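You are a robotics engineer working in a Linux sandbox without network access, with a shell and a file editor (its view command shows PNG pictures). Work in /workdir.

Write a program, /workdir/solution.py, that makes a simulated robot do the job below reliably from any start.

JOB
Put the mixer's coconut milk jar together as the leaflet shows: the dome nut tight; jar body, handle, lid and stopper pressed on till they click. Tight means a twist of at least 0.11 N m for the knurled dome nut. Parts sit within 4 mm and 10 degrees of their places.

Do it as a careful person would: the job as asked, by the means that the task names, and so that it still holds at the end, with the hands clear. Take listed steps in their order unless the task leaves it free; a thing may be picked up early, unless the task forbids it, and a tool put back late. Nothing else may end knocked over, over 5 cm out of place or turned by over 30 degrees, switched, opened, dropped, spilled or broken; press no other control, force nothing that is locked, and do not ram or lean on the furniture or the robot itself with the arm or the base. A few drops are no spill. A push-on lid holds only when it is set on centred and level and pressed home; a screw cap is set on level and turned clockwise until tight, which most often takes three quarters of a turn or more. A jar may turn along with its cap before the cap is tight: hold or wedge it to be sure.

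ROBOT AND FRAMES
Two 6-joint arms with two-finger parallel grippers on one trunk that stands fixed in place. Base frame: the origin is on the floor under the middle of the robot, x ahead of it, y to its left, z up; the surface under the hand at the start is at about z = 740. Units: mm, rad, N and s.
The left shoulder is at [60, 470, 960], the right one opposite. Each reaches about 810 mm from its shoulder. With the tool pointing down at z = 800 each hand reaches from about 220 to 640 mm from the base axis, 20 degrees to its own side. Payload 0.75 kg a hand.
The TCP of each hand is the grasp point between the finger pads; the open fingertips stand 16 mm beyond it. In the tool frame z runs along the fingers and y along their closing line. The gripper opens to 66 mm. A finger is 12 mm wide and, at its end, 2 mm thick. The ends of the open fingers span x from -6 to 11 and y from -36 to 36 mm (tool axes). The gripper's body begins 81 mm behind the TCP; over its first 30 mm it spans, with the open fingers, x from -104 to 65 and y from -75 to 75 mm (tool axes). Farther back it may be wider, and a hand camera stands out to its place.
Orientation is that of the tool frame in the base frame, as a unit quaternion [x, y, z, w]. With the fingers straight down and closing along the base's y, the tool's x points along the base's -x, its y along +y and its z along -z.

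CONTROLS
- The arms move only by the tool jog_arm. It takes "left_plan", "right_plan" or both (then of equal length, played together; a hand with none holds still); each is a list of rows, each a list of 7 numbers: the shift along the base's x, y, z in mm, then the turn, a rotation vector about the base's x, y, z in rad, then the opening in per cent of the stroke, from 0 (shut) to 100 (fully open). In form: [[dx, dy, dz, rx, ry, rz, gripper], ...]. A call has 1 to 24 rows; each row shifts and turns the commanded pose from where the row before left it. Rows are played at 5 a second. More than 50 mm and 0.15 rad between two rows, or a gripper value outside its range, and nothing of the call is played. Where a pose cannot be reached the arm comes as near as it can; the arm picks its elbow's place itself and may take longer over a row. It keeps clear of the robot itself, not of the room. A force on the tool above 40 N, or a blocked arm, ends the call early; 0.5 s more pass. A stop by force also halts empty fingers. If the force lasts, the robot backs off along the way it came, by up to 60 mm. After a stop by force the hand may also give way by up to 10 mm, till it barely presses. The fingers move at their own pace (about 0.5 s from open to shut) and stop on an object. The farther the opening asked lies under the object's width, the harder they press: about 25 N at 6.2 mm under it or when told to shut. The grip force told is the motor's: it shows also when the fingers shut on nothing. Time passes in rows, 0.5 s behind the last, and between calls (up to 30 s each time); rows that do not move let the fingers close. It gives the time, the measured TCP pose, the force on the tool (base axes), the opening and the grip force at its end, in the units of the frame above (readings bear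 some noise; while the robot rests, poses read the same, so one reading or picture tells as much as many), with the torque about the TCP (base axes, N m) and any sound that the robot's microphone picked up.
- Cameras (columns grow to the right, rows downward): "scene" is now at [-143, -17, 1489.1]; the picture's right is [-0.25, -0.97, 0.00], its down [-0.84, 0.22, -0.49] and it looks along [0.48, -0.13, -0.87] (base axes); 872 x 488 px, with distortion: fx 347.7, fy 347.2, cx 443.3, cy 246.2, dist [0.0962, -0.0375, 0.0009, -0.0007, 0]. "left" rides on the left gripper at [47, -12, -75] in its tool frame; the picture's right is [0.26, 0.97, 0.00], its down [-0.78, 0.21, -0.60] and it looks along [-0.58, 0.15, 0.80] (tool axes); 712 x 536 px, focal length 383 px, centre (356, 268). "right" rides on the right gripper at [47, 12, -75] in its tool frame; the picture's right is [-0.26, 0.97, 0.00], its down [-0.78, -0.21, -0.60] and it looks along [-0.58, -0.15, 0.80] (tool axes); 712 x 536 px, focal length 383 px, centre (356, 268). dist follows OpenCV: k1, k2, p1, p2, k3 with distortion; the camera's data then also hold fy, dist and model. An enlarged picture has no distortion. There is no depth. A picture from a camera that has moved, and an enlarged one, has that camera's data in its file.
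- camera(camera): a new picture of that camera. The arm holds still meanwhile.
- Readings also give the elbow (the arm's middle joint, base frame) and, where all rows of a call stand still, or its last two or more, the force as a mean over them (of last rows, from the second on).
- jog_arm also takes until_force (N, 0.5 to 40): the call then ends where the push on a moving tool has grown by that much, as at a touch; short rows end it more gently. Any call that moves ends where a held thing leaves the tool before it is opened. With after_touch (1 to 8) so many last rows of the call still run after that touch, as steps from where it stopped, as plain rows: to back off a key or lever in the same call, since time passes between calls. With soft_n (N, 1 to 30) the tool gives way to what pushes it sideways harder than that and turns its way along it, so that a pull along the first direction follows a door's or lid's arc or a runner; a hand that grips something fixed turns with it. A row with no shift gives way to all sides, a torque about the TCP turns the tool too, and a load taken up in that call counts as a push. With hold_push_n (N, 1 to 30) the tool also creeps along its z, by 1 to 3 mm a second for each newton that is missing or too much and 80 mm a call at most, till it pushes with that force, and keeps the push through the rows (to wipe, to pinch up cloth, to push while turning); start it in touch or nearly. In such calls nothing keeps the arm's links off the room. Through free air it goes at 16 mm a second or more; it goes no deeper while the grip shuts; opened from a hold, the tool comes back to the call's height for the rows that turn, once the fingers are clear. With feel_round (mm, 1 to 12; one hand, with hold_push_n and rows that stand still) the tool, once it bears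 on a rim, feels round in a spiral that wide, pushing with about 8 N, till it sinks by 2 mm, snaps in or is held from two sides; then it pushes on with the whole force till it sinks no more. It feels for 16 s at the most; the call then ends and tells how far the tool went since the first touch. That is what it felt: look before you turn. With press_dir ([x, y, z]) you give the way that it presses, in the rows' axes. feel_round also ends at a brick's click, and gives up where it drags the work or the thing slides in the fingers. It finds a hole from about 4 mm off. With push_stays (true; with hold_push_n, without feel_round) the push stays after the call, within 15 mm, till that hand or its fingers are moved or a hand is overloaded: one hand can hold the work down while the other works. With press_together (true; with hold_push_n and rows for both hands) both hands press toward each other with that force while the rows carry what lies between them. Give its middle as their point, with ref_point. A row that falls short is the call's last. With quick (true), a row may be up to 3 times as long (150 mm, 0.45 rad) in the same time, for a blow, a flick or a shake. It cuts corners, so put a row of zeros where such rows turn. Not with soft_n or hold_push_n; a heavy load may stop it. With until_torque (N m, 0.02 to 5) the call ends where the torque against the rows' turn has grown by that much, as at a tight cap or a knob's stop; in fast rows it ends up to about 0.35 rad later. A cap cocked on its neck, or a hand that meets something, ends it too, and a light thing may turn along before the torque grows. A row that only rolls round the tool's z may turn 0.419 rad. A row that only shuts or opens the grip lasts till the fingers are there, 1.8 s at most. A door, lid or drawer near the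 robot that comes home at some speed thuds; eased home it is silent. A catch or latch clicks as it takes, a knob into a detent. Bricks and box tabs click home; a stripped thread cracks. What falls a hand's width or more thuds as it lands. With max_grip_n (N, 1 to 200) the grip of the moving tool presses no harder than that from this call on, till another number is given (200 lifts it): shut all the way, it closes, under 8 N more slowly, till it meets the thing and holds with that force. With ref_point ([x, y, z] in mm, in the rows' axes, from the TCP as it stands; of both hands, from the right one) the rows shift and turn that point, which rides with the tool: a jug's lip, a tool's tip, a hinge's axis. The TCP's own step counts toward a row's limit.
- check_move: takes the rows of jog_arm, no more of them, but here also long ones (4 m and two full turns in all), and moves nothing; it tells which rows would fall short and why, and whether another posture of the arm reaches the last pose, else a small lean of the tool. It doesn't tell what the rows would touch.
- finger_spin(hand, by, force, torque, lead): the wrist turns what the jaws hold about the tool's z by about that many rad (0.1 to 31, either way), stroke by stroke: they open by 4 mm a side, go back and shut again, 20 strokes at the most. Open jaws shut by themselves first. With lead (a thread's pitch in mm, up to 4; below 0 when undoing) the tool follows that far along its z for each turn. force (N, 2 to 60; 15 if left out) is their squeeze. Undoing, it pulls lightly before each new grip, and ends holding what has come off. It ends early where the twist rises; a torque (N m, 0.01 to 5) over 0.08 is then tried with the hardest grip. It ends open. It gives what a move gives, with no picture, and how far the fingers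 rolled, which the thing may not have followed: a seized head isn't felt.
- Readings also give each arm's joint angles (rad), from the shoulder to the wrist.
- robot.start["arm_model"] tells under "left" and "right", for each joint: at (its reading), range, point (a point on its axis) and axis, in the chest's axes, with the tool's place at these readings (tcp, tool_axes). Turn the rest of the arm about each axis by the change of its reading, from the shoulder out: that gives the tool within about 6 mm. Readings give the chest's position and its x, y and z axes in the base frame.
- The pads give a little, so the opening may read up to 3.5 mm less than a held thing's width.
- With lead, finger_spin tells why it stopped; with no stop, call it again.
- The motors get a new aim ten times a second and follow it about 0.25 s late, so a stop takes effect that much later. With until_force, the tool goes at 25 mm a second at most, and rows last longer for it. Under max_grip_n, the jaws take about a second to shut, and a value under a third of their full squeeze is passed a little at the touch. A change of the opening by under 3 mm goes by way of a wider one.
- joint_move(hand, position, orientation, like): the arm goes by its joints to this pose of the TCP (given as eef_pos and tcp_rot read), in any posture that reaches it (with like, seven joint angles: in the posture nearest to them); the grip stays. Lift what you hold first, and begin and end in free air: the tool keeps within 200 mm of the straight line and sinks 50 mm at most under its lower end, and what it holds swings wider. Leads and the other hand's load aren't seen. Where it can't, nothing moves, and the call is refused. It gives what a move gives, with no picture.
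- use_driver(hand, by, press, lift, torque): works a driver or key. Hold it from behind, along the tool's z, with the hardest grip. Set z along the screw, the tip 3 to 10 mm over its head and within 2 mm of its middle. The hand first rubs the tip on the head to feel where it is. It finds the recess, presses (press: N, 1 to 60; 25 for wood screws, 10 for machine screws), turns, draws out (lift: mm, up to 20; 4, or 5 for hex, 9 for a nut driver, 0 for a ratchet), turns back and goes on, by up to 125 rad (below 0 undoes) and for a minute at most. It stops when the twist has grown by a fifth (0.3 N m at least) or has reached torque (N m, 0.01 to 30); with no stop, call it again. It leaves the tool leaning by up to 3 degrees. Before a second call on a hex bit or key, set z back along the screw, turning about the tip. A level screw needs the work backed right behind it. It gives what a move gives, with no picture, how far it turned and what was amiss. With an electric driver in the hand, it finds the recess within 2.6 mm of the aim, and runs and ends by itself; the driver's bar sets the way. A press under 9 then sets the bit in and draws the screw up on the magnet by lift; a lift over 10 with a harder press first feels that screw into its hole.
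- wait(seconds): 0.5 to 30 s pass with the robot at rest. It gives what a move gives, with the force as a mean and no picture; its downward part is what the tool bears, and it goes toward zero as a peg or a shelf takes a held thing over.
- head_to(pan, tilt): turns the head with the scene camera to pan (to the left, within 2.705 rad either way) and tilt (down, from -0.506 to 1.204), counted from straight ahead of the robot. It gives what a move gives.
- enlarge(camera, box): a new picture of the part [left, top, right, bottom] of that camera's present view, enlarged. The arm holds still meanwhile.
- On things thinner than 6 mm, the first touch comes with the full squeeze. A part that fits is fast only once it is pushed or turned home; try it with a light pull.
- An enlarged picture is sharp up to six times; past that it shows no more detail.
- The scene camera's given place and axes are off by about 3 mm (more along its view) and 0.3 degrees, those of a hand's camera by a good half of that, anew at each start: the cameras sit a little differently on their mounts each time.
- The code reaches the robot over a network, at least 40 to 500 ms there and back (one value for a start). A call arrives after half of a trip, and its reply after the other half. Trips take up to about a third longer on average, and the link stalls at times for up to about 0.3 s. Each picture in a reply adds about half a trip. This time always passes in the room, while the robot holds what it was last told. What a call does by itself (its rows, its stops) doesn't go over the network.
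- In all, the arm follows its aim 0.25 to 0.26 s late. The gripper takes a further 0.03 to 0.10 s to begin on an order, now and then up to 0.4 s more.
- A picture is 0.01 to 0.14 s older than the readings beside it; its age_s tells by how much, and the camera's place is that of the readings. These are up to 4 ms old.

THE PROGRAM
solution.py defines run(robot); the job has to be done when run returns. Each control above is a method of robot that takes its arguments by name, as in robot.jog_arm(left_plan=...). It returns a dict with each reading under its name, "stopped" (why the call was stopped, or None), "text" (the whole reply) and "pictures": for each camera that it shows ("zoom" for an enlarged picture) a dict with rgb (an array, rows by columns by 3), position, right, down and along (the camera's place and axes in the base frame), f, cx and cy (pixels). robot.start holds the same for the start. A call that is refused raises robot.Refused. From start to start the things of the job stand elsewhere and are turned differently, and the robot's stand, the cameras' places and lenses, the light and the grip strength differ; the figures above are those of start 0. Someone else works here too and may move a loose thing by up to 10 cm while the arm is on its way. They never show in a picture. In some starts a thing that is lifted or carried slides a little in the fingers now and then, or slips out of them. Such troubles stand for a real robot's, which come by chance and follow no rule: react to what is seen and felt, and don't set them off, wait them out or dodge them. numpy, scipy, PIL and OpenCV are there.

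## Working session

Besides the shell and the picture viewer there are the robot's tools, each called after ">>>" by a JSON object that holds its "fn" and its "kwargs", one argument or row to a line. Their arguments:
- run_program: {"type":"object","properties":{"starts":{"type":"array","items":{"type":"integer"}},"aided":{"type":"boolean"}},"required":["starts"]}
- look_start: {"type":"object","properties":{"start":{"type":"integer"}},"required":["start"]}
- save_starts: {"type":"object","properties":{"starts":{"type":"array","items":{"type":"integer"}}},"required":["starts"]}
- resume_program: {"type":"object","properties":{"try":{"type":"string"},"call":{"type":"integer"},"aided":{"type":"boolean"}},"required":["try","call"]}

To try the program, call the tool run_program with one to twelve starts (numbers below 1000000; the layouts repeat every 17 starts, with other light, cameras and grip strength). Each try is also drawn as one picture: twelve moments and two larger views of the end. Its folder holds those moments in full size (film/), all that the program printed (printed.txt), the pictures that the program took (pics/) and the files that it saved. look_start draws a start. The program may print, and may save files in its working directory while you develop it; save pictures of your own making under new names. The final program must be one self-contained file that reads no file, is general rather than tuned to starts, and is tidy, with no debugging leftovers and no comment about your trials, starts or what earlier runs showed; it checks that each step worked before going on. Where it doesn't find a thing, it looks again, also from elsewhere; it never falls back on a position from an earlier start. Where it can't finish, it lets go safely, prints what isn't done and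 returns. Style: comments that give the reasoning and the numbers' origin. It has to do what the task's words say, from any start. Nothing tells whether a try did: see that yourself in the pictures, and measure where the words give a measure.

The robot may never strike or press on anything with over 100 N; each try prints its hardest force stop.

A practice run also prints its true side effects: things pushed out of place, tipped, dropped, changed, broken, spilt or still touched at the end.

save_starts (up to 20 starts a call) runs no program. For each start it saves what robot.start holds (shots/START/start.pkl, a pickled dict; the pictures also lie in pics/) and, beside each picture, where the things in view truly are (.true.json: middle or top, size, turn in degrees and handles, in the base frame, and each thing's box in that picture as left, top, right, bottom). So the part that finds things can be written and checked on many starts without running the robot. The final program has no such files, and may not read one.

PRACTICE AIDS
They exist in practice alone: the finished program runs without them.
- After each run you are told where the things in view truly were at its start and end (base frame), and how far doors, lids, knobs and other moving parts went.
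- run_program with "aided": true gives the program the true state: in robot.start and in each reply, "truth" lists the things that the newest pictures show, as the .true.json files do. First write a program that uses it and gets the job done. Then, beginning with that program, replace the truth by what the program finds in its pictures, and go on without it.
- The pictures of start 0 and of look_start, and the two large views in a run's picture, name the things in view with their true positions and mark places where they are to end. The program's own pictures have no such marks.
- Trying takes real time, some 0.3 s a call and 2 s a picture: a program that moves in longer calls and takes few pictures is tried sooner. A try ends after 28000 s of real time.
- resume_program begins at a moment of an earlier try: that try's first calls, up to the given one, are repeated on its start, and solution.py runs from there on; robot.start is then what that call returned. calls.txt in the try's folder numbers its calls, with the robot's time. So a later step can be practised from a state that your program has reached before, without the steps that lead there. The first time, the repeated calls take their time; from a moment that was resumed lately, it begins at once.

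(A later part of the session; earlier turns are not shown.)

>>> {"fn": "run_program", "kwargs": {
  "starts": [81,82,83,84,85,86,87,88,89,90,91,92],
  "aided": true
}}

```text
start 81: the program ran to its end; ended at 1175 s after 806 calls; force stops 0; side effects: none; picture: runs/055_start81/film.png
truly, at the start (base frame, mm): jar foot middle [374.0, -139.0, 779.0], turned -144.0 degrees; black seal bush middle [289.0, -296.0, 763.0], turned -90.0 degrees; four-armed beater middle [289.0, -426.0, 763.0], turned -90.0 degrees; brass spacer middle [354.0, -296.0, 763.0], turned -90.0 degrees; two-armed beater middle [369.0, -426.0, 763.0], turned -90.0 degrees; red gasket middle [450.0, -319.0, 756.0], turned -53.0 degrees; filter sleeve middle [507.0, 303.0, 796.0], turned -161.0 degrees; knurled dome nut middle [571.0, -340.0, 750.0], turned -27.0 degrees; jar body middle [504.0, 79.0, 804.0], turned 97.0 degrees; jar handle middle [306.0, -1.0, 795.0], turned -31.0 degrees; milk jar lid middle [345.0, 268.0, 766.0], turned 122.0 degrees; white stopper middle [517.0, -196.0, 756.0], turned -90.0 degrees; jar parts board middle [417.0, 132.0, 788.0], turned -86.0 degrees; beater parts board middle [389.0, -371.0, 753.0], turned -90.0 degrees; jar leaflet middle [753.0, -163.0, 873.0], turned -87.0 degrees
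truly, at the end (base frame, mm): jar foot middle [325.0, -155.0, 779.0], turned 91.0 degrees; four-armed beater middle [326.0, -155.0, 787.0], turned -89.0 degrees; two-armed beater middle [325.0, -155.0, 803.0], turned 89.0 degrees; filter sleeve middle [326.0, -153.0, 819.0], turned 16.0 degrees; knurled dome nut middle [325.0, -155.0, 817.0], turned 114.0 degrees; jar body middle [315.0, -155.0, 831.0], turned -179.0 degrees; jar handle middle [236.0, -157.0, 835.0], turned -179.0 degrees; milk jar lid middle [325.0, -155.0, 890.0], turned -19.0 degrees; white stopper middle [325.0, -155.0, 911.0], turned 42.0 degrees; beater parts board middle [389.0, -371.0, 753.0], turned -90.0 degrees; red tape gun middle [522.0, 568.0, 769.0], turned 0.0 degrees; brown carton right bottom flap middle [407.0, 758.0, 744.0], turned to -0.0 degrees (shut 90.0, open 0.0)
truly, parts that move: brown carton right bottom flap turns from 90 (shut) to 0 (open) degrees: -0 at the start, -0 to -0 on the way, -0 at the end; brown carton right wall turns from 90 (shut) to 0 (open) degrees: 2 at the start, 2 to 2 on the way, 2 at the end
bush four spac two- nut gask slee body hand lid injected drop of stopper
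stop The jar is put together.

start 82: the program ran to its end; ended at 1112 s after 817 calls; force stops 0; side effects: none; picture: runs/055_start82/film.png
truly, at the start (base frame, mm): jar foot middle [465.0, -181.0, 779.0], turned -10.0 degrees; black seal bush middle [288.0, -340.0, 763.0], turned -90.0 degrees; four-armed beater middle [288.0, -470.0, 763.0], turned -90.0 degrees; brass spacer middle [353.0, -340.0, 763.0], turned -90.0 degrees; two-armed beater middle [368.0, -470.0, 763.0], turned -90.0 degrees; red gasket middle [489.0, -542.0, 754.0], turned -39.0 degrees; filter sleeve middle [474.0, 260.0, 789.0], turned -120.0 degrees; knurled dome nut middle [502.0, -448.0, 762.0], turned 6.0 degrees; jar body middle [492.0, 14.0, 804.0], turned 162.0 degrees; jar handle middle [279.0, -187.0, 755.0], turned 131.0 degrees; milk jar lid middle [324.0, 223.0, 766.0], turned -167.0 degrees; white stopper middle [415.0, -435.0, 768.0], turned -95.0 degrees; jar parts board middle [365.0, 84.0, 788.0], turned -89.0 degrees; beater parts board middle [388.0, -415.0, 753.0], turned -90.0 degrees; jar leaflet middle [715.0, -239.0, 873.0], turned -85.0 degrees
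truly, at the end (base frame, mm): jar foot middle [387.0, -128.0, 779.0], turned -81.0 degrees; four-armed beater middle [386.0, -128.0, 787.0], turned -171.0 degrees; two-armed beater middle [387.0, -128.0, 803.0], turned 99.0 degrees; filter sleeve middle [386.0, -129.0, 819.0], turned -152.0 degrees; knurled dome nut middle [387.0, -128.0, 817.0], turned -45.0 degrees; jar body middle [377.0, -130.0, 831.0], turned -171.0 degrees; jar handle middle [298.0, -142.0, 835.0], turned -171.0 degrees; milk jar lid middle [387.0, -128.0, 890.0], turned 49.0 degrees; white stopper middle [552.0, -123.0, 756.0], turned 31.0 degrees; beater parts board middle [387.0, -415.0, 753.0], turned -90.0 degrees; red tape gun middle [522.0, 518.0, 769.0], turned 0.0 degrees; brown carton right bottom flap middle [407.0, 708.0, 744.0], turned to -0.0 degrees (shut 90.0, open 0.0); brown carton back bottom flap middle [403.0, 741.0, 751.0], turned to 0.0 degrees (shut 90.0, open 0.0); brown carton right wall middle [493.0, 708.0, 744.0], turned to 2.0 degrees (shut 90.0, open 0.0)
truly, parts that move: brown carton right bottom flap turns from 90 (shut) to 0 (open) degrees: -0 at the start, -0 to -0 on the way, -0 at the end; brown carton back bottom flap turns from 90 (shut) to 0 (open) degrees: 0 at the start, 0 to 0 on the way, 0 at the end; brown carton right wall turns from 90 (shut) to 0 (open) degrees: 2 at the start, 2 to 2 on the way, 2 at the end
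bush four spac two- nut gask slee body hand lid injected drop of stopper
the stopper is not where it was
no free hand can get there
no free hand can get there
no free hand can get there
no free hand can get there
no free hand can get there
no free hand can get there
no free hand can get there
Giving up: too many setbacks
Not done: these parts are not fitted: stopper

start 83: the program ran to its end; ended at 1284 s after 831 calls; force stops 0; side effects: none; picture: runs/055_start83/film.png
truly, at the start (base frame, mm): jar foot middle [540.0, -114.0, 779.0], turned -120.0 degrees; black seal bush middle [372.0, -274.0, 763.0], turned -92.0 degrees; four-armed beater middle [368.0, -403.0, 763.0], turned -92.0 degrees; brass spacer middle [437.0, -276.0, 763.0], turned -92.0 degrees; two-armed beater middle [447.0, -406.0, 763.0], turned -92.0 degrees; red gasket middle [576.0, -498.0, 752.0], turned -127.0 degrees; filter sleeve middle [635.0, 301.0, 795.0], turned -180.0 degrees; knurled dome nut middle [563.0, -252.0, 762.0], turned -175.0 degrees; jar body middle [625.0, 134.0, 804.0], turned 76.0 degrees; jar handle middle [422.0, -3.0, 762.0], turned -146.0 degrees; milk jar lid middle [445.0, 261.0, 767.0], turned -121.0 degrees; white stopper middle [399.0, -92.0, 756.0], turned -75.0 degrees; beater parts board middle [469.0, -352.0, 753.0], turned -92.0 degrees; jar parts board middle [489.0, 132.0, 788.0], turned -88.0 degrees; jar leaflet middle [814.0, -187.0, 873.0], turned -79.0 degrees
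truly, at the end (base frame, mm): jar foot middle [480.0, -162.0, 779.0], turned 37.0 degrees; jar body middle [474.0, -154.0, 831.0], turned 128.0 degrees; jar handle middle [426.0, -91.0, 835.0], turned 127.0 degrees; milk jar lid middle [480.0, -162.0, 890.0], turned 143.0 degrees; white stopper middle [480.0, -162.0, 911.0], turned -10.0 degrees; beater parts board middle [469.0, -352.0, 753.0], turned -92.0 degrees; red tape gun middle [622.0, 568.0, 769.0], turned 0.0 degrees
truly, parts that move: brown carton right wall turns from 90 (shut) to 0 (open) degrees: 2 at the start, 2 to 2 on the way, 2 at the end
bush four spac two- nut gask slee body injected drop of handle
hand lid stop The jar is put together.

start 84: the program ran to its end; ended at 574 s after 385 calls; force stops 0; side effects: none; picture: runs/055_start84/film.png
truly, at the start (base frame, mm): jar foot middle [528.0, -188.0, 779.0], turned -94.0 degrees; black seal bush middle [371.0, -349.0, 763.0], turned -88.0 degrees; four-armed beater middle [374.0, -479.0, 763.0], turned -88.0 degrees; brass spacer middle [436.0, -347.0, 763.0], turned -88.0 degrees; two-armed beater middle [454.0, -477.0, 763.0], turned -88.0 degrees; red gasket middle [394.0, -269.0, 751.0], turned -88.0 degrees; filter sleeve middle [490.0, 217.0, 801.0], turned -160.0 degrees; knurled dome nut middle [344.0, -137.0, 750.0], turned -127.0 degrees; jar body middle [515.0, 41.0, 804.0], turned -84.0 degrees; jar handle middle [324.0, 125.0, 763.0], turned -127.0 degrees; milk jar lid middle [346.0, 247.0, 762.0], turned 117.0 degrees; white stopper middle [569.0, -562.0, 756.0], turned -59.0 degrees; jar parts board middle [440.0, 89.0, 788.0], turned -84.0 degrees; beater parts board middle [473.0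, -421.0, 753.0], turned -88.0 degrees
truly, at the end (base frame, mm): jar foot middle [453.0, -121.0, 779.0], turned -104.0 degrees; black seal bush middle [453.0, -122.0, 778.0], turned -84.0 degrees; four-armed beater middle [454.0, -121.0, 787.0], turned 78.0 degrees; two-armed beater middle [453.0, -121.0, 803.0], turned 75.0 degrees; red gasket middle [394.0, -269.0, 751.0], turned -88.0 degrees; filter sleeve middle [490.0, 217.0, 801.0], turned -160.0 degrees; knurled dome nut middle [517.0, -89.0, 750.0], turned -133.0 degrees; jar body middle [515.0, 41.0, 804.0], turned -84.0 degrees; jar handle middle [324.0, 125.0, 763.0], turned -127.0 degrees; milk jar lid middle [346.0, 247.0, 762.0], turned 117.0 degrees; white stopper middle [569.0, -562.0, 756.0], turned -59.0 degrees; beater parts board middle [472.0, -422.0, 753.0], turned -88.0 degrees; red tape gun middle [571.0, 519.0, 769.0], turned 0.0 degrees; brown carton right bottom flap middle [457.0, 708.0, 744.0], turned to -0.0 degrees (shut 90.0, open 0.0); brown carton back bottom flap middle [453.0, 741.0, 751.0], turned to 0.0 degrees (shut 90.0, open 0.0)
truly, parts that move: brown carton right bottom flap turns from 90 (shut) to 0 (open) degrees: -0 at the start, -0 to -0 on the way, -0 at the end; brown carton back bottom flap turns from 90 (shut) to 0 (open) degrees: 0 at the start, 0 to 0 on the way, 0 at the end
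bush four spac two- injected drop of nut
the nut is not where it was
the nut is not where it was
the nut is not where it was
the nut is not where it was
no hand can take the nut or draw it to more room
the nut is not where it was
the nut is not where it was
the nut is not where it was
Giving up: too many setbacks
Not done: these parts are not fitted: nut, gasket, sleeve, body, handle, lid, stopper

start 85: the program ran to its end; ended at 1341 s after 798 calls; force stops 0; side effects: none; picture: runs/055_start85/film.png
truly, at the start (base frame, mm): jar foot middle [456.0, -72.0, 779.0], turned -103.0 degrees; black seal bush middle [328.0, -251.0, 763.0], turned -86.0 degrees; four-armed beater middle [337.0, -380.0, 763.0], turned -86.0 degrees; brass spacer middle [393.0, -246.0, 763.0], turned -86.0 degrees; two-armed beater middle [417.0, -375.0, 763.0], turned -86.0 degrees; red gasket middle [503.0, -368.0, 756.0], turned -108.0 degrees; filter sleeve middle [534.0, 298.0, 801.0], turned 103.0 degrees; knurled dome nut middle [282.0, -247.0, 762.0], turned -24.0 degrees; jar body middle [520.0, 152.0, 804.0], turned -97.0 degrees; jar handle middle [355.0, -30.0, 755.0], turned -164.0 degrees; milk jar lid middle [392.0, 292.0, 767.0], turned -97.0 degrees; white stopper middle [473.0, -250.0, 768.0], turned -171.0 degrees; jar parts board middle [458.0, 216.0, 788.0], turned -97.0 degrees; beater parts board middle [433.0, -319.0, 753.0], turned -86.0 degrees
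truly, at the end (base frame, mm): jar foot middle [361.0, -134.0, 779.0], turned 110.0 degrees; four-armed beater middle [361.0, -134.0, 787.0], turned -161.0 degrees; two-armed beater middle [361.0, -134.0, 803.0], turned 107.0 degrees; filter sleeve middle [361.0, -135.0, 819.0], turned 4.0 degrees; knurled dome nut middle [361.0, -134.0, 817.0], turned -119.0 degrees; jar body middle [351.0, -138.0, 831.0], turned -161.0 degrees; jar handle middle [276.0, -164.0, 835.0], turned -161.0 degrees; milk jar lid middle [361.0, -134.0, 890.0], turned -85.0 degrees; white stopper middle [361.0, -134.0, 911.0], turned -141.0 degrees; beater parts board middle [433.0, -319.0, 753.0], turned -86.0 degrees; jar parts board middle [458.0, 216.0, 788.0], turned -97.0 degrees; red tape gun middle [572.0, 618.0, 769.0], turned 0.0 degrees
bush four injected drop of spacer
spac two- nut gask slee body hand lid stop The jar is put together.

start 86: the program ran to its end; ended at 1215 s after 849 calls; force stops 0; side effects: none; picture: runs/055_start86/film.png
truly, at the start (base frame, mm): jar foot middle [476.0, -47.0, 779.0], turned -91.0 degrees; black seal bush middle [338.0, -240.0, 763.0], turned -90.0 degrees; four-armed beater middle [338.0, -370.0, 763.0], turned -90.0 degrees; brass spacer middle [403.0, -240.0, 763.0], turned -90.0 degrees; two-armed beater middle [418.0, -370.0, 763.0], turned -90.0 degrees; red gasket middle [335.0, -142.0, 744.0], turned 79.0 degrees; filter sleeve middle [323.0, 110.0, 801.0], turned -59.0 degrees; knurled dome nut middle [582.0, -81.0, 750.0], turned 82.0 degrees; jar body middle [506.0, 353.0, 799.0], turned -157.0 degrees; jar handle middle [629.0, 197.0, 751.0], turned 90.0 degrees; milk jar lid middle [320.0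, 266.0, 767.0], turned 178.0 degrees; white stopper middle [479.0, -481.0, 755.0], turned 144.0 degrees; jar parts board middle [411.0, 179.0, 788.0], turned -93.0 degrees; beater parts board middle [438.0, -315.0, 753.0], turned -90.0 degrees
truly, at the end (base frame, mm): jar foot middle [372.0, -37.0, 779.0], turned 12.0 degrees; jar body middle [374.0, -48.0, 831.0], turned -79.0 degrees; jar handle middle [390.0, -125.0, 835.0], turned -78.0 degrees; milk jar lid middle [372.0, -37.0, 890.0], turned -88.0 degrees; white stopper middle [372.0, -37.0, 911.0], turned -70.0 degrees; beater parts board middle [438.0, -316.0, 753.0], turned -90.0 degrees; red tape gun middle [572.0, 618.0, 769.0], turned 0.0 degrees; jar parts board middle [411.0, 179.0, 788.0], turned -93.0 degrees
truly, parts that move: brown carton right wall turns from 90 (shut) to 0 (open) degrees: 2 at the start, 2 to 2 on the way, 2 at the end
injected drop of bush
the fingers missed the bush
bush four spac two- nut gask slee body hand lid stop The jar is put together.

start 87: the program ran to its end; ended at 1530 s after 921 calls; force stops 0; side effects: none; picture: runs/055_start87/film.png
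truly, at the start (base frame, mm): jar foot middle [361.0, -80.0, 779.0], turned -106.0 degrees; black seal bush middle [309.0, -264.0, 763.0], turned -88.0 degrees; four-armed beater middle [314.0, -394.0, 763.0], turned -88.0 degrees; brass spacer middle [374.0, -262.0, 763.0], turned -88.0 degrees; two-armed beater middle [394.0, -391.0, 763.0], turned -88.0 degrees; red gasket middle [537.0, -416.0, 756.0], turned 146.0 degrees; filter sleeve middle [500.0, 348.0, 795.0], turned 135.0 degrees; knurled dome nut middle [470.0, -154.0, 752.0], turned -4.0 degrees; jar body middle [555.0, 110.0, 804.0], turned 116.0 degrees; jar handle middle [487.0, -2.0, 755.0], turned -22.0 degrees; milk jar lid middle [361.0, 208.0, 767.0], turned 98.0 degrees; white stopper middle [624.0, -102.0, 756.0], turned 77.0 degrees; jar parts board middle [438.0, 180.0, 788.0], turned -90.0 degrees; beater parts board middle [412.0, -335.0, 753.0], turned -88.0 degrees
truly, at the end (base frame, mm): jar foot middle [318.0, -21.0, 779.0], turned 101.0 degrees; filter sleeve middle [317.0, -22.0, 819.0], turned 126.0 degrees; jar body middle [316.0, -11.0, 831.0], turned 102.0 degrees; jar handle middle [300.0, 67.0, 835.0], turned 103.0 degrees; milk jar lid middle [318.0, -21.0, 890.0], turned 121.0 degrees; white stopper middle [476.0, -2.0, 756.0], turned 62.0 degrees; jar parts board middle [415.0, 169.0, 788.0], turned -92.0 degrees; beater parts board middle [411.0, -335.0, 753.0], turned -88.0 degrees; jar leaflet middle [777.0, 37.0, 873.0], turned -87.0 degrees; red tape gun middle [571.0, 619.0, 769.0], turned 0.0 degrees
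truly, parts that move: brown carton right bottom flap turns from 90 (shut) to 0 (open) degrees: -0 at the start, -0 to -0 on the way, -0 at the end; brown carton right wall turns from 90 (shut) to 0 (open) degrees: 2 at the start, 2 to 2 on the way, 2 at the end
bush four spac two- nut gask slee body hand the left arm was stopped: stopped in row 1 (left hand): the held thing left the tool; the commanded pose is now the measured one
lid the stopper is not where it was
injected drop of stopper
the stopper is not where it was
the stopper is not where it was
the stopper is not where it was
the stopper is nowhere to be seen
the stopper is not where it was
the stopper is not where it was
EXC RuntimeError('dev abort')

start 88: the program ran to its end; ended at 1450 s after 928 calls; force stops 0; side effects: none; picture: runs/055_start88/film.png
truly, at the start (base frame, mm): jar foot middle [423.0, -125.0, 779.0], turned 1.0 degrees; black seal bush middle [407.0, -257.0, 763.0], turned -95.0 degrees; four-armed beater middle [395.0, -386.0, 763.0], turned -95.0 degrees; brass spacer middle [472.0, -263.0, 763.0], turned -95.0 degrees; two-armed beater middle [475.0, -394.0, 763.0], turned -95.0 degrees; red gasket middle [646.0, -437.0, 754.0], turned 23.0 degrees; filter sleeve middle [627.0, 240.0, 801.0], turned -24.0 degrees; knurled dome nut middle [547.0, -449.0, 762.0], turned -49.0 degrees; jar body middle [608.0, 77.0, 804.0], turned 155.0 degrees; jar handle middle [386.0, 9.0, 763.0], turned 100.0 degrees; milk jar lid middle [468.0, 265.0, 767.0], turned -97.0 degrees; white stopper middle [635.0, -64.0, 756.0], turned -132.0 degrees; beater parts board middle [500.0, -341.0, 753.0], turned -95.0 degrees; jar parts board middle [501.0, 144.0, 788.0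], turned -88.0 degrees
truly, at the end (base frame, mm): jar foot middle [379.0, -137.0, 779.0], turned -171.0 degrees; filter sleeve middle [381.0, -138.0, 819.0], turned -33.0 degrees; jar body middle [369.0, -138.0, 831.0], turned -172.0 degrees; jar handle middle [290.0, -149.0, 835.0], turned -173.0 degrees; milk jar lid middle [379.0, -137.0, 890.0], turned -67.0 degrees; white stopper middle [379.0, -137.0, 911.0], turned 106.0 degrees; beater parts board middle [500.0, -341.0, 753.0], turned -95.0 degrees; red tape gun middle [621.0, 569.0, 769.0], turned 0.0 degrees
injected drop of bush
bush four spac two- nut gask the sleeve is not where it was
the sleeve is not in its seat
slee body hand lid stop The jar is put together.

start 89: the program ran to its end; ended at 1256 s after 814 calls; force stops 0; side effects: mj jar is still touched; picture: runs/055_start89/film.png
truly, at the start (base frame, mm): jar foot middle [443.0, -120.0, 779.0], turned 85.0 degrees; black seal bush middle [372.0, -305.0, 763.0], turned -86.0 degrees; four-armed beater middle [381.0, -434.0, 763.0], turned -86.0 degrees; brass spacer middle [436.0, -300.0, 763.0], turned -86.0 degrees; two-armed beater middle [461.0, -429.0, 763.0], turned -86.0 degrees; red gasket middle [636.0, -477.0, 752.0], turned 12.0 degrees; filter sleeve middle [613.0, 218.0, 801.0], turned -54.0 degrees; knurled dome nut middle [657.0, -339.0, 750.0], turned 83.0 degrees; jar body middle [591.0, 64.0, 804.0], turned -111.0 degrees; jar handle middle [554.0, -177.0, 755.0], turned 86.0 degrees; milk jar lid middle [458.0, 245.0, 767.0], turned 82.0 degrees; white stopper middle [656.0, -86.0, 756.0], turned -83.0 degrees; jar parts board middle [470.0, 134.0, 788.0], turned -88.0 degrees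; beater parts board middle [477.0, -372.0, 753.0], turned -86.0 degrees
truly, at the end (base frame, mm): jar foot middle [439.0, -121.0, 782.0], turned -61.0 degrees; four-armed beater middle [439.0, -120.0, 790.0], turned 126.0 degrees; two-armed beater middle [439.0, -120.0, 806.0], turned 117.0 degrees; red gasket middle [440.0, -122.0, 777.0], turned -154.0 degrees; filter sleeve middle [439.0, -119.0, 822.0], turned -73.0 degrees; knurled dome nut middle [438.0, -118.0, 820.0], turned 103.0 degrees; jar body middle [428.0, -123.0, 834.0], turned -151.0 degrees; jar handle middle [554.0, -177.0, 755.0], turned 86.0 degrees; milk jar lid middle [458.0, 245.0, 767.0], turned 82.0 degrees; jar parts board middle [470.0, 134.0, 788.0], turned -88.0 degrees; beater parts board middle [477.0, -372.0, 753.0], turned -86.0 degrees; red tape gun middle [622.0, 568.0, 769.0], turned 0.0 degrees
truly, parts that move: brown carton right bottom flap turns from 90 (shut) to 0 (open) degrees: -0 at the start, -0 to -0 on the way, -0 at the end
bush four spac two- nut gask the sleeve is not where it was
the sleeve is not where it was
the sleeve is not where it was
the sleeve is not where it was
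slee the body is not in its seat
the foot is not where it was
the foot is out of sight
the foot is nowhere to be seen
the foot is out of sight
EXC RuntimeError('dev abort')

start 90: the program ran to its end; ended at 1090 s after 707 calls; force stops 0; side effects: none; picture: runs/055_start90/film.png
truly, at the start (base frame, mm): jar foot middle [420.0, -101.0, 779.0], turned 180.0 degrees; black seal bush middle [353.0, -263.0, 763.0], turned -86.0 degrees; four-armed beater middle [362.0, -392.0, 763.0], turned -86.0 degrees; brass spacer middle [418.0, -258.0, 763.0], turned -86.0 degrees; two-armed beater middle [442.0, -387.0, 763.0], turned -86.0 degrees; red gasket middle [527.0, -346.0, 756.0], turned -50.0 degrees; filter sleeve middle [611.0, 223.0, 789.0], turned 160.0 degrees; knurled dome nut middle [312.0, -159.0, 750.0], turned -25.0 degrees; jar body middle [489.0, 119.0, 804.0], turned -91.0 degrees; jar handle middle [576.0, 51.0, 762.0], turned -56.0 degrees; milk jar lid middle [365.0, 339.0, 763.0], turned -79.0 degrees; white stopper middle [617.0, -176.0, 756.0], turned -172.0 degrees; jar parts board middle [420.0, 176.0, 788.0], turned -91.0 degrees; beater parts board middle [458.0, -330.0, 753.0], turned -86.0 degrees
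truly, at the end (base frame, mm): jar foot middle [314.0, -60.0, 779.0], turned 59.0 degrees; four-armed beater middle [314.0, -59.0, 787.0], turned 151.0 degrees; two-armed beater middle [314.0, -60.0, 803.0], turned 57.0 degrees; red gasket middle [314.0, -61.0, 774.0], turned 140.0 degrees; knurled dome nut middle [314.0, -60.0, 817.0], turned 170.0 degrees; jar body middle [305.0, -55.0, 831.0], turned 149.0 degrees; jar handle middle [237.0, -14.0, 835.0], turned 149.0 degrees; milk jar lid middle [314.0, -60.0, 890.0], turned 160.0 degrees; white stopper middle [314.0, -60.0, 911.0], turned -146.0 degrees; beater parts board middle [458.0, -331.0, 753.0], turned -86.0 degrees; red tape gun middle [572.0, 618.0, 769.0], turned 0.0 degrees; jar parts board middle [420.0, 176.0, 788.0], turned -91.0 degrees
bush four spac two- nut gask slee body hand lid the stopper is not where it was
stop The jar is put together.

start 91: the program ran to its end; ended at 1114 s after 776 calls; force stops 0; side effects: none; picture: runs/055_start91/film.png
truly, at the start (base frame, mm): jar foot middle [354.0, -227.0, 779.0], turned -70.0 degrees; black seal bush middle [287.0, -470.0, 763.0], turned -69.0 degrees; four-armed beater middle [333.0, -592.0, 763.0], turned -69.0 degrees; brass spacer middle [347.0, -447.0, 763.0], turned -69.0 degrees; two-armed beater middle [408.0, -563.0, 763.0], turned -69.0 degrees; red gasket middle [536.0, -578.0, 756.0], turned -13.0 degrees; filter sleeve middle [529.0, 167.0, 796.0], turned -14.0 degrees; knurled dome nut middle [575.0, -277.0, 750.0], turned -139.0 degrees; jar body middle [492.0, -29.0, 804.0], turned -77.0 degrees; jar handle middle [334.0, -24.0, 763.0], turned -31.0 degrees; milk jar lid middle [369.0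, 162.0, 767.0], turned 61.0 degrees; white stopper middle [555.0, -341.0, 755.0], turned 105.0 degrees; jar parts board middle [371.0, 44.0, 788.0], turned -93.0 degrees; beater parts board middle [407.0, -505.0, 753.0], turned -69.0 degrees; jar leaflet middle [737.0, -288.0, 873.0], turned -90.0 degrees
truly, at the end (base frame, mm): jar foot middle [315.0, -171.0, 779.0], turned 177.0 degrees; red gasket middle [316.0, -170.0, 774.0], turned -61.0 degrees; jar body middle [316.0, -160.0, 831.0], turned 87.0 degrees; jar handle middle [320.0, -81.0, 835.0], turned 87.0 degrees; milk jar lid middle [315.0, -171.0, 890.0], turned -138.0 degrees; white stopper middle [315.0, -171.0, 911.0], turned -14.0 degrees; beater parts board middle [407.0, -505.0, 753.0], turned -69.0 degrees; red tape gun middle [522.0, 468.0, 769.0], turned 0.0 degrees; brown carton right bottom flap middle [407.0, 658.0, 744.0], turned to -0.0 degrees (shut 90.0, open 0.0); brown carton back bottom flap middle [403.0, 691.0, 751.0], turned to 0.0 degrees (shut 90.0, open 0.0); brown carton right wall middle [493.0, 658.0, 744.0], turned to 2.0 degrees (shut 90.0, open 0.0); brown carton back wall middle [493.0, 691.0, 751.0], turned to 178.0 degrees (shut 90.0, open 0.0)
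truly, parts that move: brown carton right bottom flap turns from 90 (shut) to 0 (open) degrees: -0 at the start, -0 to -0 on the way, -0 at the end; brown carton back bottom flap turns from 90 (shut) to 0 (open) degrees: 0 at the start, 0 to 0 on the way, 0 at the end; brown carton right wall turns from 90 (shut) to 0 (open) degrees: 2 at the start, 2 to 2 on the way, 2 at the end; brown carton back wall turns from 90 (shut) to 0 (open) degrees: 178 at the start, 178 to 178 on the way, 178 at the end
bush four spac two- nut gask slee body the handle is not where it was
hand lid stop The jar is put together.

start 92: the program ran to its end; ended at 1212 s after 813 calls; force stops 0; side effects: none; picture: runs/055_start92/film.png
truly, at the start (base frame, mm): jar foot middle [469.0, -154.0, 779.0], turned -78.0 degrees; black seal bush middle [288.0, -290.0, 763.0], turned -90.0 degrees; four-armed beater middle [288.0, -420.0, 763.0], turned -90.0 degrees; brass spacer middle [353.0, -290.0, 763.0], turned -90.0 degrees; two-armed beater middle [368.0, -420.0, 763.0], turned -90.0 degrees; red gasket middle [492.0, -373.0, 756.0], turned -175.0 degrees; filter sleeve middle [529.0, 289.0, 795.0], turned 100.0 degrees; knurled dome nut middle [573.0, -474.0, 750.0], turned 150.0 degrees; jar body middle [463.0, 40.0, 804.0], turned -111.0 degrees; jar handle middle [351.0, 28.0, 763.0], turned -174.0 degrees; milk jar lid middle [385.0, 242.0, 767.0], turned -76.0 degrees; white stopper middle [570.0, -263.0, 756.0], turned 157.0 degrees; jar parts board middle [380.0, 128.0, 788.0], turned -88.0 degrees; beater parts board middle [388.0, -365.0, 753.0], turned -90.0 degrees; jar leaflet middle [701.0, -112.0, 873.0], turned -92.0 degrees
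truly, at the end (base frame, mm): jar foot middle [320.0, -175.0, 779.0], turned 118.0 degrees; four-armed beater middle [320.0, -175.0, 787.0], turned -152.0 degrees; two-armed beater middle [320.0, -174.0, 803.0], turned 117.0 degrees; filter sleeve middle [320.0, -175.0, 819.0], turned -110.0 degrees; knurled dome nut middle [320.0, -175.0, 817.0], turned -126.0 degrees; jar body middle [315.0, -165.0, 831.0], turned 118.0 degrees; jar handle middle [278.0, -95.0, 835.0], turned 118.0 degrees; milk jar lid middle [320.0, -175.0, 890.0], turned 89.0 degrees; white stopper middle [320.0, -175.0, 911.0], turned 65.0 degrees; beater parts board middle [388.0, -365.0, 753.0], turned -90.0 degrees; red tape gun middle [522.0, 568.0, 769.0], turned 0.0 degrees; brown carton right bottom flap middle [407.0, 758.0, 744.0], turned to -0.0 degrees (shut 90.0, open 0.0)
truly, parts that move: brown carton right bottom flap turns from 90 (shut) to 0 (open) degrees: -0 at the start, -0 to -0 on the way, -0 at the end; brown carton right wall turns from 90 (shut) to 0 (open) degrees: 2 at the start, 2 to 2 on the way, 2 at the end
bush four spac two- nut gask slee body hand lid stop The jar is put together.
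```

```bash
cd /workdir; F='s/TRUE//; s/  */ /g; s/\[ /[/g'; sed -n '/===== sleeve/,$p' runs/055_start89/log.txt | sed "$F" | sed 's/^\(SURVEY[^;]*\);.*\(sleeve[^;]*\);.*/\1; \2/' | cut -c1-215 | head -100
```

```text
===== sleeve #470 t671
[cp slee call 470]
 L108 #473 l 9.9mm 6.1d | sleeve 0.46/168 1.8mm 7.6d 
 INSPECT L109 #476 33s sleeve [615. 214. 800.] y-0 t7 -> [614. 218. 802.] y1 t1 sleeve [613, 218, 801] y-54.0 t0
 PLAN sleeve 15.6s cost 13.4 (l 80 31>30 [367. -112.])
 L110 #479 l 0.5mm 0.2d | sleeve 0.63/495 1.6mm 0.6d 
 L111 #481 l 1.3mm 0.2d | sleeve 0.54/136 3.1mm 0.8d 
 L112 #486 l 0.5mm 0.1d | sleeve 0.24/124 1.2mm 0.1d 
SETBACK #486 the sleeve is not where it was @ ['fit_part', 'put_on', 'fetch', 'take', 'expect']
RECOVER #486
SURVEY L113 #495 foot [367. -112. 779.] y45 t0; sleeve [615. 218. 800.] y-3 t1
===== sleeve #495 t713
 L114 #497 l 1.1mm 0.7d | sleeve 0.60/175 1.1mm 0.3d 
 INSPECT L115 #500 20s sleeve [615. 217. 801.] y-3 t1 -> [614. 218. 802.] y-6 t1 sleeve [613, 218, 801] y-54.0 t0
 PLAN sleeve 12.5s cost 13.4 (l 80 31>30 [367. -112.])
 L116 #503 l 0.3mm 0.1d | sleeve 0.63/489 1.4mm 0.5d 
 L117 #505 l 0.6mm 0.2d | sleeve 0.41/130 1.3mm 0.2d 
 L118 #509 l 0.5mm 0.1d | sleeve 0.23/119 2.1mm 0.1d 
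SETBACK #509 the sleeve is not where it was @ ['fit_part', 'put_on', 'fetch', 'take', 'expect']
RECOVER #509
SURVEY L119 #518 foot [367. -112. 779.] y45 t0; sleeve [615. 218. 801.] y-1 t2
===== sleeve #518 t752
 L120 #520 l 0.9mm 0.5d | sleeve 0.58/172 0.5mm 0.4d 
 INSPECT L121 #523 19s sleeve [614. 217. 801.] y-1 t1 -> [614. 217. 802.] y-5 t1 sleeve [613, 218, 801] y-54.0 t0
 PLAN sleeve 5.4s cost 13.4 (l 80 31>30 [367. -112.])
 L122 #526 l 0.4mm 0.1d | sleeve 0.63/491 1.0mm 0.6d 
 L123 #528 l 0.8mm 0.1d | sleeve 0.25/131 2.6mm 0.4d 
 L124 #532 l 0.3mm 0.1d | sleeve 0.12/137 0.9mm 0.6d 
SETBACK #532 the sleeve is not where it was @ ['fit_part', 'put_on', 'fetch', 'take', 'expect']
RECOVER #532
SURVEY L125 #541 foot [367. -112. 779.] y45 t0; sleeve [617. 218. 799.] y-0 t2
===== sleeve #541 t790
 L126 #543 l 1.1mm 0.3d | sleeve 0.55/169 3.2mm 0.3d 
 INSPECT L127 #546 27s sleeve [615. 217. 801.] y-0 t2 -> [615. 218. 802.] y-3 t1 sleeve [613, 218, 801] y-54.0 t0
 PLAN sleeve 13.0s cost 13.4 (l 80 31>30 [367. -112.])
 L128 #549 l 0.3mm 0.1d | sleeve 0.64/514 1.2mm 0.5d 
 L129 #551 l 0.4mm 0.1d | sleeve 0.36/136 1.3mm 0.4d 
 L130 #553 l 0.3mm 0.1d | sleeve 0.09/132 1.4mm 0.4d 
SETBACK #553 the sleeve is not where it was @ ['fit_part', 'put_on', 'fetch', 'take', 'expect']
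RECOVER #553
SURVEY L131 #562 foot [367. -112. 779.] y45 t0; sleeve [617. 219. 799.] y-2 t1
===== sleeve #562 t826
 L132 #564 l 1.1mm 0.3d | sleeve 0.59/168 2.8mm 0.3d 
 INSPECT L133 #567 17s sleeve [615. 218. 801.] y-2 t1 -> [615. 218. 802.] y-5 t1 sleeve [613, 218, 801] y-54.0 t0
 PLAN sleeve 15.1s cost 13.4 (l 80 31>30 [367. -112.])
 L134 #570 l 0.2mm 0.1d | sleeve 0.62/483 1.5mm 0.6d 
 L135 #572 l 0.7mm 0.1d | sleeve 0.49/134 2.3mm 0.7d 
 L136 #577 l 0.4mm 0.1d | sleeve 0.27/136 1.5mm 0.0d 
 L137 #584 l 1.6mm 0.2d | sleeve 0.43/378 5.1mm 3.0d 
 TOOK w2.7 q [0.26 0.72 1.17 0.41 0.82 -0.68] inhand [0.1 -6.4 -3.7 3.7 -1.2 0.4] [609. 219. 828.] y-3 t2 sleeve [609, 219, 828] y-61.0 t3
 INSERT q [1.07 0.83 0.83 -0.16 1.05 0.43]
[cp in_slee call 585]
 SIGHT 6.8mm 0.5d
 L138 #588 l 4.2mm 1.4d | foot 0.82/210 1.3mm 0.2d | sleeve 0.50/384 1.5mm 0.8d off [0.3 -0.3 46.6] rot [0.6 -0.3 0. ] r foot [366, -110, 779] y-45.0 t0 | sleeve [370, -111, 861] y-57.0 t1
 L139 #592 l 1.3mm 0.1d | foot 0.80/210 0.8mm 0.0d | sleeve 0.50/381 0.8mm 0.4d off [1. -0.4 39.4] rot [-0.2 0.7 0. ] r foot [366, -110, 779] y-45.0 t0 | sleeve [370, -111, 856] y-56.0 t2
 L140 #596 l 0.4mm 0.1d | foot 0.79/211 0.5mm 0.0d | sleeve 0.50/381 1.3mm 0.7d off [-1.8 1.2 39.6] rot [0.1 1.6 -0. ] r foot [366, -110, 779] y-45.0 t0 | sleeve [369, -109, 856] y-56.0 t2
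 L141 #600 l 1.1mm 0.2d | foot 0.85/235 1.1mm 0.1d | sleeve 0.47/379 1.6mm 0.8d off [2.5 1.9 23.9] rot [-0.3 0.5 0. ] r foot [366, -110, 779] y-45.0 t0 | sleeve [371, -108, 841] y-56.0 t1
 L142 #604 l 0.6mm 0.2d | foot 0.88/250 0.3mm 0.0d | sleeve 0.48/383 2.5mm 1.6d off [-0.9 3. 11.4] rot [0.6 1.5 -0. ] r foot [366, -110, 779] y-45.0 t0 | sleeve [369, -108, 829] y-56.0 t1
 RECONSIDER sleeve 2.5mm 1.4d
 L143 #607 l 0.6mm 0.1d | foot 0.86/250 1.3mm 0.1d | sleeve 0.51/381 2.0mm 1.2d off [-1.8 3.5 10.9] rot [0.5 1.3 -0. ] r foot [366, -110, 779] y-45.0 t0 | sleeve [368, -107, 827] y-56.0 t1
 L144 #611 l 0.6mm 0.1d | foot 0.89/247 1.0mm 0.1d | sleeve 0.51/371 2.8mm 1.5d off [-1.3 -0.2 10.5] rot [0.5 1.3 -0. ] r foot [367, -111, 779] y-45.0 t0 | sleeve [371, -112, 829] y-57.0 t1
 L145 #618 l 0.6mm 0.2d | foot 0.89/236 3.0mm 0.7d | sleeve 0.57/367 1.6mm 0.8d off [-1. 3.1 9.6] rot [0.5 -1.5 0. ] r foot [371, -112, 779] y-45.0 t0 | sleeve [373, -111, 828] y-57.0 t4
 L146 #622 l 0.3mm 0.1d | foot 0.91/238 1.0mm 0.5d | sleeve 0.55/355 1.0mm 0.5d off [-1.7 0.4 4.7] rot [-0.2 -0.7 -0. ] r foot [372, -113, 779] y-46.0 t0 | sleeve [373, -114, 823] y-57.0 t3
 L147 #626 l 0.2mm 0.1d | foot 0.87/249 0.4mm 0.0d | sleeve 0.57/369 1.1mm 0.6d off [-1.9 3.2 6.5] rot [0.2 -0.3 0. ] r foot [372, -113, 779] y-46.0 t0 | sleeve [373, -111, 825] y-57.0 t2
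 L148 #633 l 0.2mm 0.1d | foot 0.89/248 0.9mm 0.2d | sleeve 0.56/382 1.3mm 0.7d off [-2.1 -0. 7.9] rot [0.2 0.4 -0. ] r foot [373, -114, 779] y-46.0 t0 | sleeve [375, -115, 826] y-57.0 t2
 L149 #640 l 0.4mm 0.2d | foot 0.88/243 3.2mm 0.3d | sleeve 0.56/372 1.5mm 0.8d off [0.2 2.5 7.7] rot [-0.5 -0.4 -0. ] r foot [376, -117, 779] y-45.0 t0 | sleeve [379, -115, 826] y-57.0 t2
 L150 #644 l 0.1mm 0.1d | foot 0.89/246 0.4mm 0.1d | sleeve 0.58/349 0.6mm 0.4d off [-1.2 0.5 1.3] rot [-0.2 0.2 0. ] r foot [376, -117, 779] y-45.0 t0 | sleeve [378, -117, 820] y-57.0 t2
 L151 #652 l 0.6mm 0.4d | foot 0.90/209 2.6mm 0.7d | sleeve 0.73/449 1.0mm 0.7d off [0.7 0.1 -0.8] rot [-0.1 0.7 0. ] r foot [378, -120, 779] y-46.0 t0 | sleeve [380, -120, 819] y-57.0 t0
 MISFIT 1.0
 DONE r foot [378, -120, 779] y-46.0 t0 | sleeve [380, -120, 819] y-57.0 t0
===== body #652 t955
[cp body call 652]
 PLAN handle 1.3s cost 21.6 (r 23 1>1 [555. -288.][0.9 0. 0.5]) (r 17 59>0 [420. -76.])
 PLAN handle 3.3s cost 15.3 (r 19 41>20 [328. -75.])
 PLAN handle 2.2s cost 17.6 (r 190 41>20 [327. -166.])
 PLAN handle 3.6s cost 15.3 (r 19 41>20 [418. -167.])
 L152 #654 l 1.0mm 0.7d | body 0.64/107 2.4mm 2.6d 
 INSPECT L153 #657 31s body [592. 64. 804.] y-112 t1 -> [590. 66. 805.] y-111 t0 r body [591, 64, 804] y-111.0 t0
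 PLAN body 4.0s cost 14.0 (l 568 31>31 [373. -121.])
 L154 #661 l 2.4mm 0.5d | body 0.85/253 5.4mm 1.1d 
 L155 #663 l 1.2mm 0.2d | foot 0.67/7 0.6mm 0.3d | body 0.82/60 0.8mm 0.3d 
 L156 #666 l 0.3mm 0.0d | foot 0.38/5 0.6mm 0.5d | body 0.86/78 1.3mm 0.3d 
 SIGHT 4.7mm 0.2d
 L157 #675 l 2.1mm 0.5d | foot 0.99/22 3.7mm 2.2d | body 0.75/234 2.1mm 1.3d 
 TOOK w4.5 q [0.57 0.74 1.13 0.46 0.86 2.11] inhand [1.5 0.2 1.8 -1.1 0.8 0.7] [589. 64. 826.] y-112 t1 r body [589, 65, 826] y-112.0 t1
 INSERT q [1.03 0.67 0.89 0.36 1.13 2.28]
[cp in_body call 676]
 L158 #679 l 1.3mm 0.5d | foot 0.79/104 0.3mm 0.6d | body 0.75/253 3.0mm 1.4d off [-5.9 2.1 100.4] rot [0.3 1.6 1. ] r foot [378, -120, 779] y-46.0 t0 | r body [366, -126, 930] y-136.0 t1
 L159 #683 l 0.8mm 0.1d | foot 0.79/100 0.7mm 0.1d | body 0.72/269 0.1mm 0.1d off [0.1 -2. 101.8] rot [-0.4 -0.1 -0.3] r foot [378, -120, 779] y-46.0 t0 | r body [371, -129, 932] y-137.0 t0
 L160 #688 l 0.2mm 0.0d | foot 0.77/101 0.5mm 0.0d | body 0.74/268 0.4mm 0.2d off [0. -0.8 100.1] rot [-0.1 0.2 -0. ] r foot [378, -120, 779] y-46.0 t0 | r body [371, -128, 930] y-137.0 t0
 L161 #692 l 0.4mm 0.1d | foot 0.78/129 0.7mm 0.0d | body 0.71/251 0.2mm 0.3d off [-0.1 0.7 82.1] rot [0.2 0.3 0.2] r foot [378, -120, 779] y-46.0 t0 | r body [371, -127, 912] y-136.0 t0
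 L162 #696 l 0.8mm 0.1d | foot 0.80/188 0.1mm 0.6d | body 0.83/276 0.7mm 0.3d off [-2.1 0.1 9.7] rot [0.2 0.5 -0.6] r foot [378, -120, 779] y-46.0 t0 | r body [369, -127, 840] y-137.0 t0
 L163 #703 l 0.1mm 0.1d | foot 0.78/184 0.2mm 0.0d | body 0.82/277 0.1mm 0.0d off [-0. -2.2 9.8] rot [-0.3 0.1 -0.5] r foot [378, -120, 779] y-46.0 t0 | r body [371, -129, 840] y-137.0 t0
 L164 #710 l 0.1mm 0.0d | foot 0.83/183 0.2mm 0.1d | body 0.83/272 0.3mm 0.2d off [-0.8 0.6 8.3] rot [0.1 0.5 -0.1] r foot [378, -120, 779] y-46.0 t0 | r body [370, -127, 838] y-136.0 t0
 L165 #714 l 0.2mm 0.0d | foot 0.70/182 0.4mm 0.1d | body 0.80/230 0.8mm 0.4d off [0.1 -0.5 1.1] rot [-0.4 -0.1 -0.1] r foot [378, -120, 779] y-46.0 t0 | r body [371, -127, 831] y-136.0 t0
 press 4 [-5.7 4.7 7.4] [322.8 -100.9 879.3] w 4.5 r foot [378, -120, 779] y-46.0 t0 | r body [371, -127, 831] y-136.0 t0
 press 8 [-3.9 -1.9 13.1] [323. -100.8 879.3] w 4.6 r foot [378, -120, 779] y-46.0 t0 | r body [371, -127, 831] y-136.0 t0
 press 12 [-6.1 -2.8 14.3] [323.3 -99.2 878.8] w 4.6 r foot [379, -119, 779] y-47.0 t0 | r body [371, -126, 831] y-137.0 t0
 press 16 [-4. -9.3 18.6] [323.8 -96.4 878.1] w 4.5 r foot [379, -119, 779] y-48.0 t0 | r body [371, -125, 831] y-138.0 t0
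 press 20 [-4.9 -7.6 23.1] [330.6 -90.4 876.9] w 5.0 r foot [385, -114, 779] y-50.0 t0 | r body [377, -120, 831] y-140.0 t1
```

```bash
cd /workdir; ls dev | head -80; wc -l dev/s[0-9][0-9]_*.py; cat dev/mk.sh
```

```text
b1.py
base.py
c1.py
c2.py
cal_007_start0.pkl
cal_007_start17.pkl
crowd_handle.pkl
crowd_nut.pkl
crowd_stopper.pkl
d1.py
d2.py
d3.py
dall.sh
dbg.py
e1.py
e10.py
e11.py
e12.py
e13.py
e14.py
e15.py
e16.py
e17.py
e18.py
e19.py
e2.py
e20.py
e21.py
e22.py
e23.py
e3.py
e30.py
e4.py
e5.py
e53.py
e6.py
e7.py
e8.py
e9.py
edrop.py
efull.py
einj.py
eshort.py
g1.py
g2.py
g3.pkl
g3.py
g4.py
gfit_shapes.py
h1.py
h2.py
h3.py
harness.py
k1.py
k2.py
k3.py
k4.py
k5.py
k6.py
k7.py
k8.py
kin0.py
lg.py
lgv.py
mk.sh
mock.py
mon.sh
n1.py
n2.py
n3.py
nuts.pkl
nutv.py
o1.txt
o2.txt
off.py
old
p1.py
p2.py
p3.py
pl.py
   116 dev/s10_geom.py
   164 dev/s20_solids.py
    82 dev/s30_kin.py
   265 dev/s40_vision.py
   108 dev/s42_parts.py
   294 dev/s45_scene.py
   183 dev/s50_arm.py
    87 dev/s55_link.py
   426 dev/s60_plan.py
   368 dev/s70_work.py
   370 dev/s80_job.py
  2463 total
#!/bin/bash
cd /workdir/dev; cat s[0-9][0-9]_*.py harness.py "$@" > ../solution.py; python3 -m py_compile ../solution.py
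```

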